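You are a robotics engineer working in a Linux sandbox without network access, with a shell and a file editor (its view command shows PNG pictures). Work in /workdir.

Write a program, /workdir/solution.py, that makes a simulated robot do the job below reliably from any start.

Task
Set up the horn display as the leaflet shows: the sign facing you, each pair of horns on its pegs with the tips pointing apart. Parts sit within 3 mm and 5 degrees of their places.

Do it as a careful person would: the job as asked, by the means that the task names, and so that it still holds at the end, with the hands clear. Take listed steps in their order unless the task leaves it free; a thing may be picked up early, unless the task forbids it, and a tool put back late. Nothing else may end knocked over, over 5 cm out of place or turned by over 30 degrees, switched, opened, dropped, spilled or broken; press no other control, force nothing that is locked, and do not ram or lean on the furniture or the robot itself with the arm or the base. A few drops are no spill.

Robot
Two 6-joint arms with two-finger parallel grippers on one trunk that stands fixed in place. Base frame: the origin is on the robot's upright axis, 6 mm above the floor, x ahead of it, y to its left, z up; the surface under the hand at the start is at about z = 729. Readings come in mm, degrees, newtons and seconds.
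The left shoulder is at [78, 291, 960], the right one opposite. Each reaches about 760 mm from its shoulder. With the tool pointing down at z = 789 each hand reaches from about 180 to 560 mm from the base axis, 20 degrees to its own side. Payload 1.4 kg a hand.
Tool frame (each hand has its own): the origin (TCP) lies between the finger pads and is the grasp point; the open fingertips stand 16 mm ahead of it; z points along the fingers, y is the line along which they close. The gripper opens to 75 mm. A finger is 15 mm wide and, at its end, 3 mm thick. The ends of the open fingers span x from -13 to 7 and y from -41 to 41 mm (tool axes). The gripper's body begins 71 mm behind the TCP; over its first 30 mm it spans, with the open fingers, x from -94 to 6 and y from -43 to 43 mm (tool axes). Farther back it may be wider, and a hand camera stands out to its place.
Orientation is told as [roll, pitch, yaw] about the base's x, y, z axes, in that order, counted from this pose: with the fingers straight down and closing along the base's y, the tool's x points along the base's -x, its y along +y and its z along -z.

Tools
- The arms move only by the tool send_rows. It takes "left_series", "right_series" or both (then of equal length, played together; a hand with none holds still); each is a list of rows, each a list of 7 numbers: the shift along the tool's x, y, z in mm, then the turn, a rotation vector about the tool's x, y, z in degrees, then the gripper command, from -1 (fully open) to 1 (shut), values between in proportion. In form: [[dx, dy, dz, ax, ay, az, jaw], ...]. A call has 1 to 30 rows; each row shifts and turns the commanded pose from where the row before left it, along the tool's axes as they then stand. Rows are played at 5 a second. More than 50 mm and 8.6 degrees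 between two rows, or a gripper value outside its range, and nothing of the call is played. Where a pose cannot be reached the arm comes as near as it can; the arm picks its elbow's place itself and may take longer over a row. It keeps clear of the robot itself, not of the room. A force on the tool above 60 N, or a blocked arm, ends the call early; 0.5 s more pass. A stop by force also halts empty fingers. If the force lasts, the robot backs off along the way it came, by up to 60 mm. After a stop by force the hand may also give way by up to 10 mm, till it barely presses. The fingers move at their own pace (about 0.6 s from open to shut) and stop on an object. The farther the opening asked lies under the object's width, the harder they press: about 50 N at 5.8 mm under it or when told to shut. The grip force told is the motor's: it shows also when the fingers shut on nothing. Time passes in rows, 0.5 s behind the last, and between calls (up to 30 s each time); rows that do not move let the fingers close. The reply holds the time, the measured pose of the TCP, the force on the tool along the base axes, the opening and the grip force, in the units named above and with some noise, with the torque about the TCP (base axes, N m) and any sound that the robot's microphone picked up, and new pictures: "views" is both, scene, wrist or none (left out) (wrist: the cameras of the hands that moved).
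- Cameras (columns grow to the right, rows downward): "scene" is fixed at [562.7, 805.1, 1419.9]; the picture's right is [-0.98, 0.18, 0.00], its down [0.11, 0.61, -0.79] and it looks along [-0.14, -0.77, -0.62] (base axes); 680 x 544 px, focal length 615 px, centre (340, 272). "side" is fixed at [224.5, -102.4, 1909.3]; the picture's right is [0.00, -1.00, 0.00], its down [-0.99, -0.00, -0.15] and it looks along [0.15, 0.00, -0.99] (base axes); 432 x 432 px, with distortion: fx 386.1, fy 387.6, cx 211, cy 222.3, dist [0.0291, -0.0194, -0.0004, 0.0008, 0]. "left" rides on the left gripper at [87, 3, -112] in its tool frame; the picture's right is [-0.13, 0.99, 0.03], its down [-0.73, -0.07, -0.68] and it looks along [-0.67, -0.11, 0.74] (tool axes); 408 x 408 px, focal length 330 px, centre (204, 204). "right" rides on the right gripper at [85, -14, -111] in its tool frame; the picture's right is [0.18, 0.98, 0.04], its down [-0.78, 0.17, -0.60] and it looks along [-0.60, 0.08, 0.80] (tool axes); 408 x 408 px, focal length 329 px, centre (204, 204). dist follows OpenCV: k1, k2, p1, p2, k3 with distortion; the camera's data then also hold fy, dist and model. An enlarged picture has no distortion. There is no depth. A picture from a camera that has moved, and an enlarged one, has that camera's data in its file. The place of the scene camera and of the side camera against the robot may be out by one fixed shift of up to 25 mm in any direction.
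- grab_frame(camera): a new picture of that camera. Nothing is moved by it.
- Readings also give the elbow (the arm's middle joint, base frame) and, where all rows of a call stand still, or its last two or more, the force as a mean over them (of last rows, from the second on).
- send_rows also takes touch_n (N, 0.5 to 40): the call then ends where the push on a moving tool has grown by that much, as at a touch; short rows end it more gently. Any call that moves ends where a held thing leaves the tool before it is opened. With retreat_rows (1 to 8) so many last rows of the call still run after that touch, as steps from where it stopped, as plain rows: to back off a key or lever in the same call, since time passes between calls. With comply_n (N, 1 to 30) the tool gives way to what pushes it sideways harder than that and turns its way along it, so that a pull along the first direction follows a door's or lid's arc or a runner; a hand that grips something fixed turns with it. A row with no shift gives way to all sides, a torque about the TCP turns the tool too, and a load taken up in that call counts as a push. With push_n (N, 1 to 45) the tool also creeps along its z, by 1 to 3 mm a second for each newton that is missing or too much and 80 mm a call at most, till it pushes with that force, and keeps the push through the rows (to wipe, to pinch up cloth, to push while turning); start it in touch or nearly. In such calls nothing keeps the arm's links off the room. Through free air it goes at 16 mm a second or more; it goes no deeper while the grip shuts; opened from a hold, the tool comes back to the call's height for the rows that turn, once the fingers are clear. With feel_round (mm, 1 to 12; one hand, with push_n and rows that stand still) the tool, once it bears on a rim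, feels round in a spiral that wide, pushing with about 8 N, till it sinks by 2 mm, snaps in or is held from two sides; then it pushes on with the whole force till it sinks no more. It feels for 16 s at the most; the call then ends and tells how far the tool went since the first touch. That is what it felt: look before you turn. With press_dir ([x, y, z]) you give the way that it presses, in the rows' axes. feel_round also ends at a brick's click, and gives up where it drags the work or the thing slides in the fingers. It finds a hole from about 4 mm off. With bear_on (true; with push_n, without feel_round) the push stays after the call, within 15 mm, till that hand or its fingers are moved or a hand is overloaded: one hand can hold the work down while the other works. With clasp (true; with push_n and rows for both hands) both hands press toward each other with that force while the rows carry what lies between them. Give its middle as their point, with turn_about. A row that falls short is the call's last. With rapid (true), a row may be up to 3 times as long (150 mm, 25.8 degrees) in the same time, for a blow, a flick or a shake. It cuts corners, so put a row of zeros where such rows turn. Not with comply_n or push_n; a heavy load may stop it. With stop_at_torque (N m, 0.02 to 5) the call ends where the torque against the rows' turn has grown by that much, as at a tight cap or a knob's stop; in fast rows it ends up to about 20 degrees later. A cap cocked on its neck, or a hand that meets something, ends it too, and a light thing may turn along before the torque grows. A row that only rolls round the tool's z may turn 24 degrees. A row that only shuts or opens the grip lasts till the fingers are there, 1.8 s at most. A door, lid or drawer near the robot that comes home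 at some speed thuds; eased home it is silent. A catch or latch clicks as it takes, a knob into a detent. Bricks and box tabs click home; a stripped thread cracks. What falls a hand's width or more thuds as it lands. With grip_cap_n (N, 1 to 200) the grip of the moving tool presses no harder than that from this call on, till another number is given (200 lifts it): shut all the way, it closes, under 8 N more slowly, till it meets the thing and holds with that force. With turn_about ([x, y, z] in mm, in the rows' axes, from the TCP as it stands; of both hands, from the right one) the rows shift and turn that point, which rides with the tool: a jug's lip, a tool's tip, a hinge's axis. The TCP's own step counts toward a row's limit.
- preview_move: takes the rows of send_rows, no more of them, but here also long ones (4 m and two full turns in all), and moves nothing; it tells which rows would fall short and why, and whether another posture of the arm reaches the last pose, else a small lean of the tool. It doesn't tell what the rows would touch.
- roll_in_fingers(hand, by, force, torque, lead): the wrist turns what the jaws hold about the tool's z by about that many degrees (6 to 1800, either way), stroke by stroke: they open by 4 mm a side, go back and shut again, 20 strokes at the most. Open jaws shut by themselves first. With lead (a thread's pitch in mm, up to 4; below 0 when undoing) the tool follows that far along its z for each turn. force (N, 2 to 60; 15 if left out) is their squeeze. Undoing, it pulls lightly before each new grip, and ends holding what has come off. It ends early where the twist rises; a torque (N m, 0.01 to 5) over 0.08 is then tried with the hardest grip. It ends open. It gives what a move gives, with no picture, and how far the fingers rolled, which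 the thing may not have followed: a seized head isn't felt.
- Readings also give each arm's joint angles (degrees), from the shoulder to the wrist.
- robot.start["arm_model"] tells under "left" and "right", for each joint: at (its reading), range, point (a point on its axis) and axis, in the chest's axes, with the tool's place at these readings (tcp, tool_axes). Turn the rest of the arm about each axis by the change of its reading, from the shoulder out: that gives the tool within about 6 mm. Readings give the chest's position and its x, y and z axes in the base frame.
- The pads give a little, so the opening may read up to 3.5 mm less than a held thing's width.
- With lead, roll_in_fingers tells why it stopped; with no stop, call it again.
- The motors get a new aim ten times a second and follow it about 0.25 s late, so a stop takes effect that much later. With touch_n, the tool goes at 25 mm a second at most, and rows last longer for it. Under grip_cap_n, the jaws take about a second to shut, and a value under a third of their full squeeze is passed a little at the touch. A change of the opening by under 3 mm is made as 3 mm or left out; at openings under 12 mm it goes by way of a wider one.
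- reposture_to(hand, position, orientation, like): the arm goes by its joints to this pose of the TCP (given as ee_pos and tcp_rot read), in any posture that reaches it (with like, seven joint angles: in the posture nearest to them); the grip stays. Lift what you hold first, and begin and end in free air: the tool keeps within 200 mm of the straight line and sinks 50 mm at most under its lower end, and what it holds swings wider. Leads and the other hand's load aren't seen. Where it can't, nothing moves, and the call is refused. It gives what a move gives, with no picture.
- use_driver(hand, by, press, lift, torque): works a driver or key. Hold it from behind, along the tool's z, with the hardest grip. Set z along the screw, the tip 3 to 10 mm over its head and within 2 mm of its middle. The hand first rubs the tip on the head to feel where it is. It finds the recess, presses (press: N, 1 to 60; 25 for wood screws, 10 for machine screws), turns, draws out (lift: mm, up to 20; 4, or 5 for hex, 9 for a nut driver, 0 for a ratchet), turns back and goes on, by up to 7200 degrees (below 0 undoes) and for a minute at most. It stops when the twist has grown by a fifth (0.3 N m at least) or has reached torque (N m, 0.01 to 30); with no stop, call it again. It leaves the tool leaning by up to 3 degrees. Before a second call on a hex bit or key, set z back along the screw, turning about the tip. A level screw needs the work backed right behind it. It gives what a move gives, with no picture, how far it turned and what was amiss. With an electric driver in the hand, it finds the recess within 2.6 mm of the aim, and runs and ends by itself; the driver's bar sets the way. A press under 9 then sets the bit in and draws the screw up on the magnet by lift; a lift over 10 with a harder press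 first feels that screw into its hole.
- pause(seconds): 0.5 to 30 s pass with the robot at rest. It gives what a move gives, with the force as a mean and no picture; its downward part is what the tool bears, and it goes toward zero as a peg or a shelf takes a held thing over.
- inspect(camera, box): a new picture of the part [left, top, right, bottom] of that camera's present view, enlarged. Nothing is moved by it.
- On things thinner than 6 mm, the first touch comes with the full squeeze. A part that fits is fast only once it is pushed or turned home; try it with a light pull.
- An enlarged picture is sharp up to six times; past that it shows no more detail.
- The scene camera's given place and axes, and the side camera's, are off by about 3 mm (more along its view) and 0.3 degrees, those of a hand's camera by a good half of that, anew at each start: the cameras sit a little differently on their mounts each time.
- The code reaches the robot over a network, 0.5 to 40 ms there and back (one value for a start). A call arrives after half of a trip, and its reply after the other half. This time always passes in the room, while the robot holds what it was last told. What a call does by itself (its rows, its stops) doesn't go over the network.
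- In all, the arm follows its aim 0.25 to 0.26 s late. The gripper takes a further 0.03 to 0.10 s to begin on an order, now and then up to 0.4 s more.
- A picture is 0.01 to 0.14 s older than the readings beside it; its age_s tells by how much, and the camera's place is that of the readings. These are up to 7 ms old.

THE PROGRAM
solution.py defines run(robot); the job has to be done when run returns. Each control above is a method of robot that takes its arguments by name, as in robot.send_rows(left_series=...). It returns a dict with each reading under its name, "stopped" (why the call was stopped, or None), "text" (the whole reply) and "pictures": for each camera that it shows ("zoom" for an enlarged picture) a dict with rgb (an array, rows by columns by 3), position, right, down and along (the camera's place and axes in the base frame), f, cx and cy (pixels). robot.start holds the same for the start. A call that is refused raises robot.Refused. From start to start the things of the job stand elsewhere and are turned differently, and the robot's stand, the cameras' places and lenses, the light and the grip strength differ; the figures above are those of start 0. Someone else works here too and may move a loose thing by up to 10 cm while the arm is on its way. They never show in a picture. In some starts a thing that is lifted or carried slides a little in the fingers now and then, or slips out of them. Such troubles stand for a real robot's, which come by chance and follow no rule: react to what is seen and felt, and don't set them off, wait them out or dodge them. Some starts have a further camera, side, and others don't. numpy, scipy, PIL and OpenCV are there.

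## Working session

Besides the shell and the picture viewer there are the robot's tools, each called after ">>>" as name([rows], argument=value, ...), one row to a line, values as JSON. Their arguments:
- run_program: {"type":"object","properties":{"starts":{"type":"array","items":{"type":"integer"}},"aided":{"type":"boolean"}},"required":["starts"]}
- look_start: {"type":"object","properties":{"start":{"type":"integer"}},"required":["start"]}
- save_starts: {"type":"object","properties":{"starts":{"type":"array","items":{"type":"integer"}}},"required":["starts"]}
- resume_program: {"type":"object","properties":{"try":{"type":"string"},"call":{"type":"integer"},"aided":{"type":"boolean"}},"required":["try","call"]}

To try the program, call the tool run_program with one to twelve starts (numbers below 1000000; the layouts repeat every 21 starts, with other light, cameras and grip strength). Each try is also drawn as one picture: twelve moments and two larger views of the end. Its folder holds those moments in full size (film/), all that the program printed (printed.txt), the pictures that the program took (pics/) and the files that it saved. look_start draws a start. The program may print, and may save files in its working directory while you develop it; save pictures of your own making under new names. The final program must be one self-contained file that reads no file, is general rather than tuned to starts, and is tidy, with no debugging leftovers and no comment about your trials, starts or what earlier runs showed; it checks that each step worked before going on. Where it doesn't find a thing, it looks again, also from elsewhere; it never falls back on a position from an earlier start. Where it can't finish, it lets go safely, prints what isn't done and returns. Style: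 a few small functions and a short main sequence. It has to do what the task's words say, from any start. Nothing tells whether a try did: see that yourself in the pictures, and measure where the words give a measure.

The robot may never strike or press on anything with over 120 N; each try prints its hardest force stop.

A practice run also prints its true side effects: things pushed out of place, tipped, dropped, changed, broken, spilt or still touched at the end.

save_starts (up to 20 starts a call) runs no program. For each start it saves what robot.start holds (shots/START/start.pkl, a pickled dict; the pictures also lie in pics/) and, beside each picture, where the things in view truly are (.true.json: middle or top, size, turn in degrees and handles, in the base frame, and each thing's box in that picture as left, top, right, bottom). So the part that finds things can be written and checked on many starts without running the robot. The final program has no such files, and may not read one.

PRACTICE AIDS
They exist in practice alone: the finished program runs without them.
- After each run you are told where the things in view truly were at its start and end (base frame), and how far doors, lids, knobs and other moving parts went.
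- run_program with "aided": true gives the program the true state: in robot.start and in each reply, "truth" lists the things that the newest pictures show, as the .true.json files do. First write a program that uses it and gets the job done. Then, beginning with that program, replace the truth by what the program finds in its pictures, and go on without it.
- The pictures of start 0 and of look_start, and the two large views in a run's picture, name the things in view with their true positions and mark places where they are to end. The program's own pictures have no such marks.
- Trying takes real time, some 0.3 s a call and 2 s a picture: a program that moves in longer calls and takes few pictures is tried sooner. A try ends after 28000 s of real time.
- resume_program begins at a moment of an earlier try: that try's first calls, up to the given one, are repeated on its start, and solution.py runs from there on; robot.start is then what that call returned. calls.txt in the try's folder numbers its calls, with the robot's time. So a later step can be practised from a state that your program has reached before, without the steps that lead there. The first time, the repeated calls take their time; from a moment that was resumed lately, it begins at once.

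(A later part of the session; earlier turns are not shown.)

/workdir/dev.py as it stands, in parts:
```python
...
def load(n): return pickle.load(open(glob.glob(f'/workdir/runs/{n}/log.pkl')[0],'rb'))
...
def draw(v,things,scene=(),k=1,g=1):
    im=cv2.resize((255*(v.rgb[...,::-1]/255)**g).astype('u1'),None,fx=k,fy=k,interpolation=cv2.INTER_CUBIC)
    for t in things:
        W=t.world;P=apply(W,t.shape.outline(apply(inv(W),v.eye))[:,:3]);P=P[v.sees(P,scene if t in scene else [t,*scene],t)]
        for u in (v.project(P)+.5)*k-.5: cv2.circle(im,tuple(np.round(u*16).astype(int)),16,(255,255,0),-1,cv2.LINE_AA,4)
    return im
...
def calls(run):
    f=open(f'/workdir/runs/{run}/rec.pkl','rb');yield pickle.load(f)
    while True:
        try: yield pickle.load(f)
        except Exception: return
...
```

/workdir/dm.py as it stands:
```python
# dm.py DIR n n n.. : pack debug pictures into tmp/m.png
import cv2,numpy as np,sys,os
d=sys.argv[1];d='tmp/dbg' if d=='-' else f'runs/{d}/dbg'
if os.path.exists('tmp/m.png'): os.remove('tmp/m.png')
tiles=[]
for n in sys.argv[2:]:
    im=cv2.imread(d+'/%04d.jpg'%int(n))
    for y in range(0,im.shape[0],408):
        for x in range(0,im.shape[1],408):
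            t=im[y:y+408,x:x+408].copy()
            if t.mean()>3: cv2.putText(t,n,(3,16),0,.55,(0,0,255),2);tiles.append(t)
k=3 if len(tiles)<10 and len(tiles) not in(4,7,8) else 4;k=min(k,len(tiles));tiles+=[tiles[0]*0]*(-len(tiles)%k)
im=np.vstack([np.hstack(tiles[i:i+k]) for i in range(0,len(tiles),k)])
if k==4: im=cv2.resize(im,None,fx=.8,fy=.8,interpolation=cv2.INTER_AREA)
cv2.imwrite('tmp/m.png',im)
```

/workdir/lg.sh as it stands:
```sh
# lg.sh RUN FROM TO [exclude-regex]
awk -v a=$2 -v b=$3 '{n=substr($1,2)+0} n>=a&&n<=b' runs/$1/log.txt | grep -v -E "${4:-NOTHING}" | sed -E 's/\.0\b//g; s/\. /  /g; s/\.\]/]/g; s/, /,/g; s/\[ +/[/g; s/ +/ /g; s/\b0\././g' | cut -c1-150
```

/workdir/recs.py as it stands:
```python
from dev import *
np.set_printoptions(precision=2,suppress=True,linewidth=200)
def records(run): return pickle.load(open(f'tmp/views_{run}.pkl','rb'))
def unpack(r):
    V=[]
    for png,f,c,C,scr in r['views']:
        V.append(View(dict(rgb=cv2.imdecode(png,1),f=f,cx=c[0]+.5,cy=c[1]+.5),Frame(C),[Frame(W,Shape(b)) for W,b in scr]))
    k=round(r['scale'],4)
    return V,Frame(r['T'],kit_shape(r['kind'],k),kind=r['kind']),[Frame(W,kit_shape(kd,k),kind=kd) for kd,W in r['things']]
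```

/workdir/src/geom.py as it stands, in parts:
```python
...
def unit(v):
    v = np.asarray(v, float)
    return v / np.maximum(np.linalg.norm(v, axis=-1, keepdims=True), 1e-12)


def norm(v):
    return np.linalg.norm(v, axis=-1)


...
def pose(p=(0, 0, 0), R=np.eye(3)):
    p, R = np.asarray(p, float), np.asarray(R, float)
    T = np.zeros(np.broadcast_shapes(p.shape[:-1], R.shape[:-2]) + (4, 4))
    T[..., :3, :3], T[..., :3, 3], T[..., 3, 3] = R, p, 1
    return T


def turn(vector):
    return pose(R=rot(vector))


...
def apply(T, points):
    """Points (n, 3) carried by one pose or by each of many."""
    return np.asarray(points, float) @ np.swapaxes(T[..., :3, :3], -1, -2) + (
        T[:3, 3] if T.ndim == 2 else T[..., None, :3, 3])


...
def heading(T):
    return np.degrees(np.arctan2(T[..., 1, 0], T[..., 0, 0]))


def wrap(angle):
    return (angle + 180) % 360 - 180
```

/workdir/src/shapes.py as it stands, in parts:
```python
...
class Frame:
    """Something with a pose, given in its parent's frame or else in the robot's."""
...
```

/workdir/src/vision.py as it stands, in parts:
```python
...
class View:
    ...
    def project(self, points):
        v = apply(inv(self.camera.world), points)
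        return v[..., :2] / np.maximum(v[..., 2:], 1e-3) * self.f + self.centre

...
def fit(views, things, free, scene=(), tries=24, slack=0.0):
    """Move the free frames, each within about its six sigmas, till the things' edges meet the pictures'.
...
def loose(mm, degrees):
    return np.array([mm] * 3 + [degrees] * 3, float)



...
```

View /workdir/tmp/m.png

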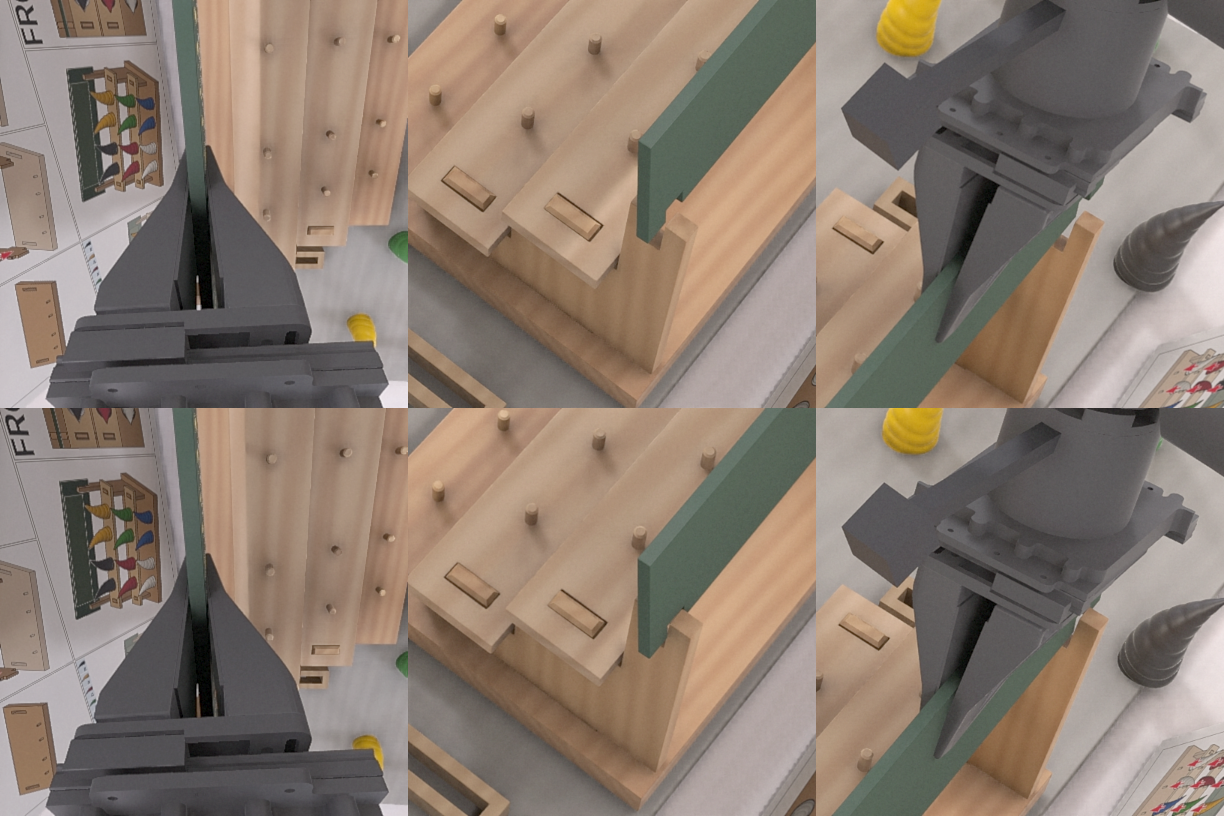

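```bash
cd /workdir
cat > tmp/a.py <<'E'
from recs import *
for run in ('016_start2','016_start7'):
  TR=[];n=0
  for c in calls(run):
    if isinstance(c,tuple) and isinstance(c[2],dict):
        n+=1
        if c[2].get('truth'): TR.append((n,c[2]['truth']))
  print(run,len(TR),[a for a,(n,t),(m,u) in zip([x[0] for x in TR[1:]],TR,TR[1:]) if t!=u][:20])
E
python - < tmp/a.py; bash lg.sh 016_start7 538 573 'track|lower|pregrip'| cut -c1-130;bash lg.sh 016_start7 700 727 'track|lower|pregrip'| cut -c1-130;  bash lg.sh 016_start2 476 570 'track|lower|pregrip|gauge' | cut -c1-110
```

```text
016_start2 879 [123, 126, 130, 134, 135, 136, 137, 141, 142, 143, 144, 148, 149, 150, 168, 170, 179, 182, 185, 189]
016_start7 813 [124, 126, 128, 132, 136, 137, 138, 140, 141, 142, 143, 144, 148, 149, 150, 151, 152, 153, 157, 158]
[538] ##### 5 left black horn 531.5
[538] == mount 1.71 left horn black [-2.6 5.8 24 ] [3.7 -6.4 -6.7] [0 0 0]
[549] grip 29 27.42 [.4 .2 .4 .1 -.1 .1] F[1.5,.3,.3] g29/16 lag[.3 2.2 -1 ]
[551] hold F[-1.8,-.5,0] g29/16 lag[.2 1.5 -1.4]
[555] gauge [[.77,92],[.72,105]] seat [-.3 -0 .3 -.3 .7 .5] piv [1.3 2.1 1.5] [-1.1 1.2 2 ]
[555] off [3 .9 25.5 .5 -.1 -.1]
[558] gauge [[.73,92],[.69,90]] seat [0 .1 -.1 0 .2 0 ] piv [.1 -.5 0 ] [-1 1.2 1.9]
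[558] off [0 .3 18.5 -0 .1 -0 ]
[562] poised [.2 .1 14.5 .1 -.1 0 ] F[-1.9,.6,-.5] g29/16 lag[1.1 1 -1.7]
[566] gauge [[.58,92],[.79,62]] seat [.1 -.2 .2 .2 -0 -.2] piv [-0 .1 .5] [-.8 1.1 1.4]
[566] off [.1 .1 3.4 0 .2 -.2]
[568] home 0 [-.6 -.7 1 -.4 .2 -.2] F[2.4,-.8,1.9] g29/16 lag[1.7 .5 -1.2]
[572] gauge [[.68,196],[.75,75]] seat [.8 .1 .6 .1 .3 -1.6] piv [2.6 -1.7 -1.4] [-1.5 1 2.2]
[572] off [.8 .1 .6 .1 .3 -1.6]
[573] ##### 6 right gold horn 568.2
[573] == mount 3.02 right horn gold [-.2 -6.9 30.3] [2.5 7.7 -5.9] [0 0 0]
[701] grip 27.2 24.76 [1.1 -.3 0 .2 -0 .2] F[-2,.9,.2] g27.2/16 lag[-2.7 -1.7 .6]
[703] hold F[-1.6,-.1,.4] g27.2/16 lag[-2.7 -.7 -.8]
[708] gauge [[.66,89],[.63,137]] seat [-1 .2 .8 .2 .9 -.3] piv [-.3 -1.3 .7] [-.5 -1.4 1 ] [.2 -1.5 .5]
[708] off [-.6 -2.7 26.7 -1.3 -.6 -0 ]
[712] gauge [[.51,132],[.57,165]] seat [-0 0 .5 .1 -1 -.2] piv [.1 -.6 -.4] [-.4 .3 -.1] [.2 -1.4 .4]
[712] off [.3 .4 17 1.1 -.4 .1]
[714] poised [-0 -.4 13.8 0 -.2 .1] F[1.8,1.9,-.5] g27.2/16 lag[-2.5 -.7 -1.9]
[719] gauge [[.49,134],[.6,127]] seat [-.1 0 .5 .3 -.4 -.4] piv [-.1 -.3 0 ] [.6 -.8 -.3] [.3 -1.4 .9]
[719] off [-.1 .3 5 -.1 -.4 .1]
[721] home 0 [.1 .8 .6 .4 -.6 -.1] F[-2.6,-2.8,1.5] g27.2/16 lag[-1.9 -.7 .2]
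[726] gauge [[.58,187],[.6,131]] seat [-.2 -.3 .9 .6 -.6 0 ] piv [2.2 1.2 .1] [2.8 -2.2 .8] [.7 -1.7 1.9]
[726] off [-.2 -.3 .9 .6 -.6 0 ]
[727] ##### 7 right black horn 761.8
[727] == set down 4.89 right horn black [-5.2 1.3 24.7] [6.5 -1.4 -7.4] [0 0 0]
[476] ##### 5 left black horn 459.9
[476] == mount 2.01 right horn black [-4.2 5.4 22.9] [5.4 -6 -5.9] [0 0 0]
[486] grip 28.1 26.84 [.4 -.7 -.1 .1 -0 .2] F[.1,.6,.3] g28.1/17 lag[-2.4 1.4 -1.7]
[488] hold F[0,0,-1.5] g28.1/16 lag[-3.4 2.2 -2.8]
[491] off [-.9 1.9 21.2 1.1 .6 -.4]
[494] off [1.4 .5 19 .1 .1 -.1]
[495] poised [.1 -.1 13.1 .1 -0 -.2] F[-.6,-.2,.7] g28.1/17 lag[-3.3 .7 -3.3]
[498] off [-.4 -.5 4.2 -.1 -0 .1]
[500] home 0 [2.1 -.3 .4 -.4 -.6 .5] F[-1.1,-.1,1.9] g28.1/17 lag[-2.4 2.5 -1.3]
[504] off [.4 -.2 .7 .2 -.4 -1.2]
[505] ##### 6 right red horn 488.4
[505] == mount 2.65 right horn red [-1.4 -5.8 30.5] [3.7 6.4 -6.7] [0 0 0]
[518] grip 26.7 24.24 [.8 .3 .8 .1 .1 .2] F[-.7,-.9,.1] g26.7/16 lag[-2.1 1.1 -2.5]
[520] hold F[.3,0,-1] g26.7/16 lag[-3 1.2 -5.1]
[523] off [-1.9 -7.3 21.8 .6 -.9 .3]
[526] off [2.1 2 18.8 .1 .1 .3]
[527] poised [-.4 .4 14.3 -.2 -0 -.1] F[-.4,-.9,.3] g26.7/16 lag[-3.7 .2 -2.1]
[532] off [.9 6.6 12 2.1 -.9 -.8]
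[538] poised [.1 .5 14.8 0 -.2 0 ] F[-.4,.6,.1] g26.7/16 lag[-4 1.9 -3.4]
[542] off [-0 .4 5.1 .9 -.5 -.1]
[544] home 1 [1.7 .7 .3 1.1 -1.1 -.3] F[-2.2,.7,4.2] g26.7/17 lag[-4.1 .1 -1.1]
[548] off [.3 0 .8 -1.5 -.2 3.4]
[548] TROUBLE the horn does not sit right
[558] again .36 [-37.5 -92.7 -124.1]
[558] == mount 2.62 right horn red [-2.1 -1.8 32.3] [4.6 2 -8.7] [0 0 0]
[569] grip 25.9 24.24 [1 -.7 .1 .2 .1 -0 ] F[.7,-.8,-.7] g25.9/17 lag[-4.6 1.9 -1.5]
```

```bash
cd /workdir; cat > tmp/a.py <<'E'
from recs import *
for run,lo,hi,name in (('016_start2',476,550,''),('016_start7',690,730,'')):
  n=0;seen={}
  for c in calls(run):
    if isinstance(c,tuple) and isinstance(c[2],dict):
        n+=1
        for t in c[2].get('truth') or []:
            k=(t['name'],tuple(t['centre']),t['yaw'],t['tilt'])
            if k not in seen and lo<=n<=hi and 'horn' in k[0]: print(n,c[0],c[1].get('camera'),k)
            seen[k]=1
  print([ (r['n'],round(float(heading(r['T'])-90),1)) for r in records(run) if lo<=r['n']<=hi])
E
python - < tmp/a.py
```

```text
487 send_rows None ('black stall horn', (339.0, -442.0, 802.0), -34.0, 0)
489 send_rows None ('black stall horn', (524.0, -99.0, 901.0), -11.0, 2)
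492 send_rows None ('black stall horn', (525.0, -98.0, 898.0), -10.0, 2)
495 send_rows None ('black stall horn', (525.0, -98.0, 893.0), -11.0, 2)
496 send_rows None ('black stall horn', (526.0, -98.0, 884.0), -11.0, 2)
499 send_rows None ('black stall horn', (526.0, -96.0, 881.0), -10.0, 1)
501 send_rows None ('black stall horn', (526.0, -100.0, 880.0), -10.0, 0)
517 send_rows None ('red stall horn', (413.0, 249.0, 768.0), -86.0, 2)
519 send_rows None ('red stall horn', (412.0, 249.0, 791.0), -86.0, 2)
521 send_rows None ('red stall horn', (503.0, -269.0, 901.0), -177.0, 2)
524 send_rows None ('red stall horn', (512.0, -274.0, 899.0), -178.0, 2)
527 send_rows None ('red stall horn', (511.0, -273.0, 894.0), -178.0, 2)
528 send_rows None ('black stall horn', (526.0, -99.0, 880.0), -10.0, 0)
528 send_rows None ('red stall horn', (513.0, -272.0, 891.0), -178.0, 2)
529 send_rows None ('red stall horn', (517.0, -273.0, 892.0), -179.0, 2)
530 send_rows None ('red stall horn', (515.0, -273.0, 891.0), -179.0, 2)
533 send_rows None ('red stall horn', (508.0, -270.0, 891.0), -177.0, 3)
534 send_rows None ('red stall horn', (507.0, -271.0, 892.0), -177.0, 4)
535 send_rows None ('red stall horn', (508.0, -271.0, 892.0), -178.0, 3)
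536 send_rows None ('red stall horn', (509.0, -271.0, 893.0), -178.0, 3)
538 send_rows None ('red stall horn', (510.0, -272.0, 894.0), -178.0, 3)
539 send_rows None ('red stall horn', (510.0, -272.0, 889.0), -178.0, 3)
540 send_rows None ('red stall horn', (510.0, -272.0, 885.0), -178.0, 3)
543 send_rows None ('red stall horn', (510.0, -272.0, 881.0), -178.0, 2)
545 send_rows None ('red stall horn', (510.0, -271.0, 880.0), -177.0, 0)
[(479, -31.5), (481, -30.4), (483, -29.5), (488, -29.5), (491, -6.0), (494, -5.8), (498, -5.6), (504, -6.8), (509, -95.7), (511, -95.8), (513, -95.1), (520, -94.7), (523, -185.4), (526, -185.4), (532, -186.5), (542, -185.8), (548, -182.3)]
700 send_rows None ('gold stall horn', (557.0, -77.0, 784.0), -84.0, 3)
702 send_rows None ('gold stall horn', (557.0, -77.0, 808.0), -85.0, 3)
704 send_rows None ('gold stall horn', (557.0, -77.0, 810.0), -85.0, 3)
705 send_rows None ('gold stall horn', (564.0, 58.0, 915.0), -164.0, 3)
709 send_rows None ('gold stall horn', (566.0, 58.0, 906.0), -164.0, 2)
713 send_rows None ('gold stall horn', (566.0, 58.0, 902.0), -164.0, 3)
714 send_rows None ('gold stall horn', (566.0, 58.0, 901.0), -164.0, 3)
715 send_rows None ('gold stall horn', (567.0, 58.0, 897.0), -164.0, 3)
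716 send_rows None ('gold stall horn', (567.0, 58.0, 893.0), -164.0, 3)
720 send_rows None ('black stall horn', (532.0, 232.0, 889.0), 9.0, 0)
720 send_rows None ('gold stall horn', (567.0, 59.0, 890.0), -164.0, 2)
721 send_rows None ('gold stall horn', (567.0, 58.0, 890.0), -164.0, 2)
722 send_rows None ('black stall horn', (532.0, 231.0, 889.0), 9.0, 0)
722 send_rows None ('gold stall horn', (565.0, 58.0, 889.0), -164.0, 0)
[(694, -90.2), (696, -90.8), (698, -89.7), (703, -90.3), (708, -169.4), (712, -169.3), (719, -169.3), (726, -169.4)]
```

```bash
cd /workdir; cat > tmp/a.py <<'E'
from recs import *
for run,st in (('016_start2',0),('016_start5',118),('016_start7',112),('016_start14',136)):
    f=sorted(glob.glob(f'runs/{run}/state*.pkl'),key=lambda s:int(s.split('state')[1][:-4]))[0]
    d=pickle.load(open(f,'rb'));T=next(calls(run))['truth'];o=[]
    for t in d['things']:
        if t['kind']=='horn' and t['T'][2,2]>.9:
            c=apply(t['T'],[3.9,0,32.6]);u=min(T,key=lambda u:norm(u['centre']-c))
            if norm(u['centre']-c)<8: o.append('%s %d:%.0f'%(u['name'][:3],u['yaw'],wrap(u['yaw']+90-heading(t['T']))))
    print(run,*o,sep=' | ')
ims=[]
for run,ns in (('016_start2',(548,)),('016_start7',(726,))):
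  for r in records(run):
    if r['n'] in ns:
        V,h,S=unpack(r)
        for v in V:
            im=draw(v,[h],S,2,.7);p=v.project(h.corners)*2;c=(p.min(0)+p.max(0))/2;w=np.ptp(p,axis=0).max()*.6
            ims.append(cv2.resize(cv2.getRectSubPix(im,(int(2*w),)*2,tuple(c)),(408,408)))
ims+=[ims[0]*0]*6
cv2.imwrite('tmp/m.png',np.vstack([np.hstack(ims[:3]),np.hstack(ims[3:6])]))
E
python - < tmp/a.py
```

```text
016_start2 | red -92:2 | bla -108:-2 | bla -34:-2 | gre 3:0 | gre -106:-1 | blu -117:-1 | red 113:4 | gol -160:1 | whi -140:-0 | blu -119:-0 | whi -164:-0
016_start5 | gre -164:-1 | bla 18:0 | blu -16:-2 | red 59:3 | bla -34:-7 | gol -88:-2 | whi 84:-0 | blu -26:1 | whi 169:-2 | red 130:5
016_start7 | bla -22:1 | bla -56:2 | gre 105:1 | red 172:-2 | blu 106:1 | red -21:2 | gre -145:3 | gol -109:1 | gol -27:1 | whi 110:1 | whi 167:0
016_start14 | bla -41:1 | red 171:-2 | red 72:-3 | gre -140:-1 | whi 84:2 | gre 134:-0 | gol -87:-2 | whi -75:4 | gol 64:1
```

View /workdir/tmp/m.png

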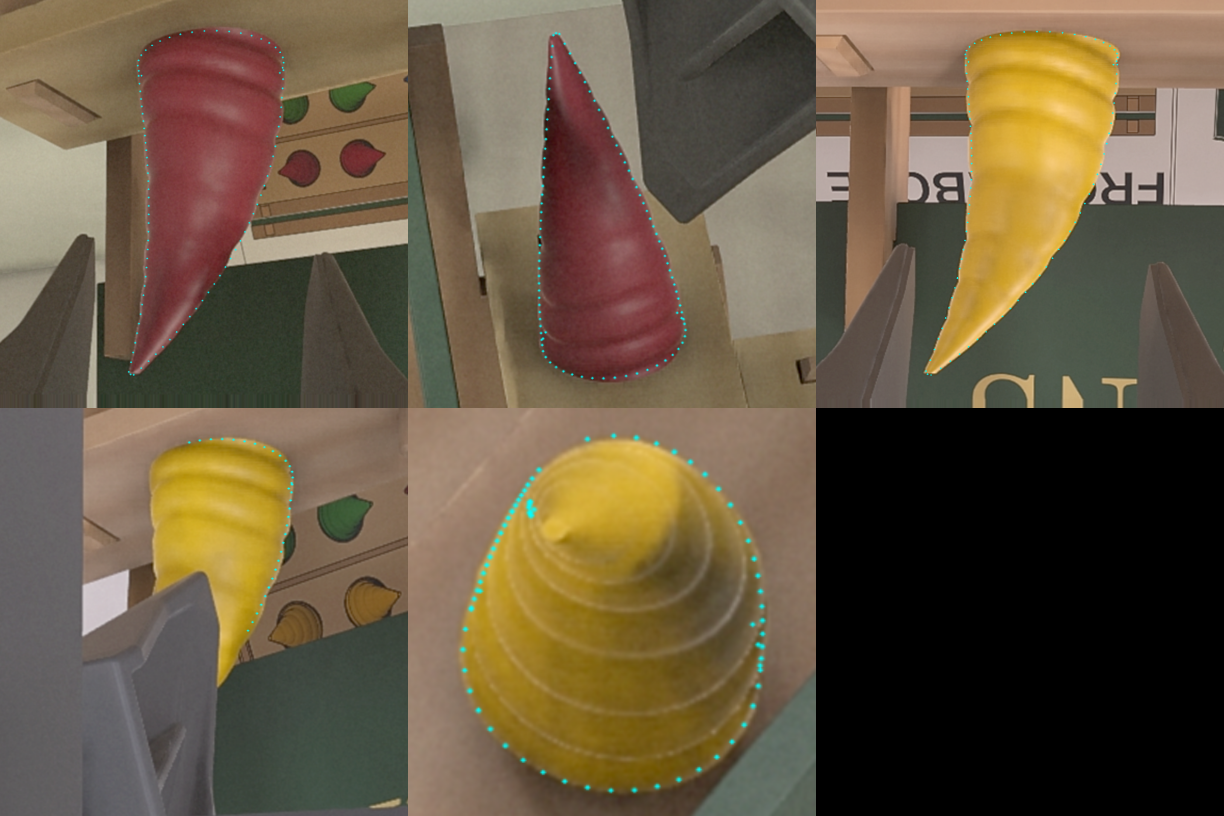

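```bash
cd /workdir
cat > tmp/a.py <<'E'
from recs import *
rnd=np.random.default_rng(0);out=collections.defaultdict(list)
def agree(v,t,S,slack):
    seen=Frame(t.world,t.shape);m=fit([v],[seen],{seen:loose(1,.3)},S,4,slack)[0];return m[0]*m[1]/(m[1]+15)
for run,top in (('016_start2',550),('016_start7',752)):
  for r in records(run):
    if r['gauge'] or r['n']>top: continue
    V,h,S=unpack(r);T=h.T;k=(r['kind'],r['held'])
    out[k+('true',)].append([agree(V[0],h,S,s) for s in (0,.3,.6)])
    for i in range(2):
        d=unit(np.r_[rnd.normal(size=2),0])*rnd.uniform(20,60);h.T=pose(d)@T@turn(Z*rnd.normal(0,10))
        fit(V,[h],{h:np.r_[3,3,2,.5,.5,4 if k[0]=='horn' else 1]},S);out[k+('false',)].append([agree(V[0],h,S,s) for s in (0,.3,.6)])
for k in sorted(out): print(k,len(out[k]),*np.percentile(out[k],[0,10,50] if k[2]=='true' else [50,90,100],axis=0).T)
E
python - < tmp/a.py
```

```text
('horn', False, 'false') 62 [0.27 0.34 0.48] [0.27 0.34 0.48] [0.34 0.41 0.55]
('horn', False, 'true') 31 [0.48 0.52 0.6 ] [0.48 0.52 0.6 ] [0.53 0.59 0.64]
('horn', True, 'false') 12 [0.28 0.37 0.42] [0.28 0.37 0.42] [0.34 0.44 0.5 ]
('horn', True, 'true') 6 [0.43 0.46 0.56] [0.43 0.46 0.56] [0.46 0.5  0.6 ]
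('shelf', False, 'false') 24 [0.17 0.21 0.43] [0.2  0.25 0.45] [0.26 0.31 0.48]
('shelf', False, 'true') 12 [0.62 0.66 0.67] [0.64 0.68 0.69] [0.67 0.69 0.71]
('shelf', True, 'false') 8 [0.19 0.27 0.33] [0.23 0.3  0.36] [0.29 0.35 0.37]
('shelf', True, 'true') 4 [0.63 0.64 0.66] [0.66 0.67 0.69] [0.68 0.69 0.71]
('side', False, 'false') 24 [0.23 0.36 0.48] [0.3  0.42 0.53] [0.37 0.51 0.57]
('side', False, 'true') 12 [0.64 0.65 0.7 ] [0.67 0.7  0.77] [0.67 0.74 0.82]
('side', True, 'false') 28 [0.22 0.38 0.6 ] [0.28 0.38 0.64] [0.34 0.46 0.7 ]
('side', True, 'true') 14 [0.47 0.5  0.58] [0.55 0.57 0.62] [0.5  0.59 0.65]
('sign', False, 'false') 12 [0.13 0.16 0.24] [0.16 0.17 0.26] [0.19 0.22 0.26]
('sign', False, 'true') 6 [0.43 0.45 0.5 ] [0.48 0.49 0.54] [0.49 0.5  0.59]
('sign', True, 'false') 4 [0.13 0.22 0.26] [0.15 0.24 0.28] [0.18 0.26 0.3 ]
('sign', True, 'true') 2 [0.34 0.35 0.4 ] [0.34 0.35 0.41] [0.34 0.36 0.42]
```

```bash
cd /workdir; python dm.py 016_start7 712 726
```

```text
(no output)
```

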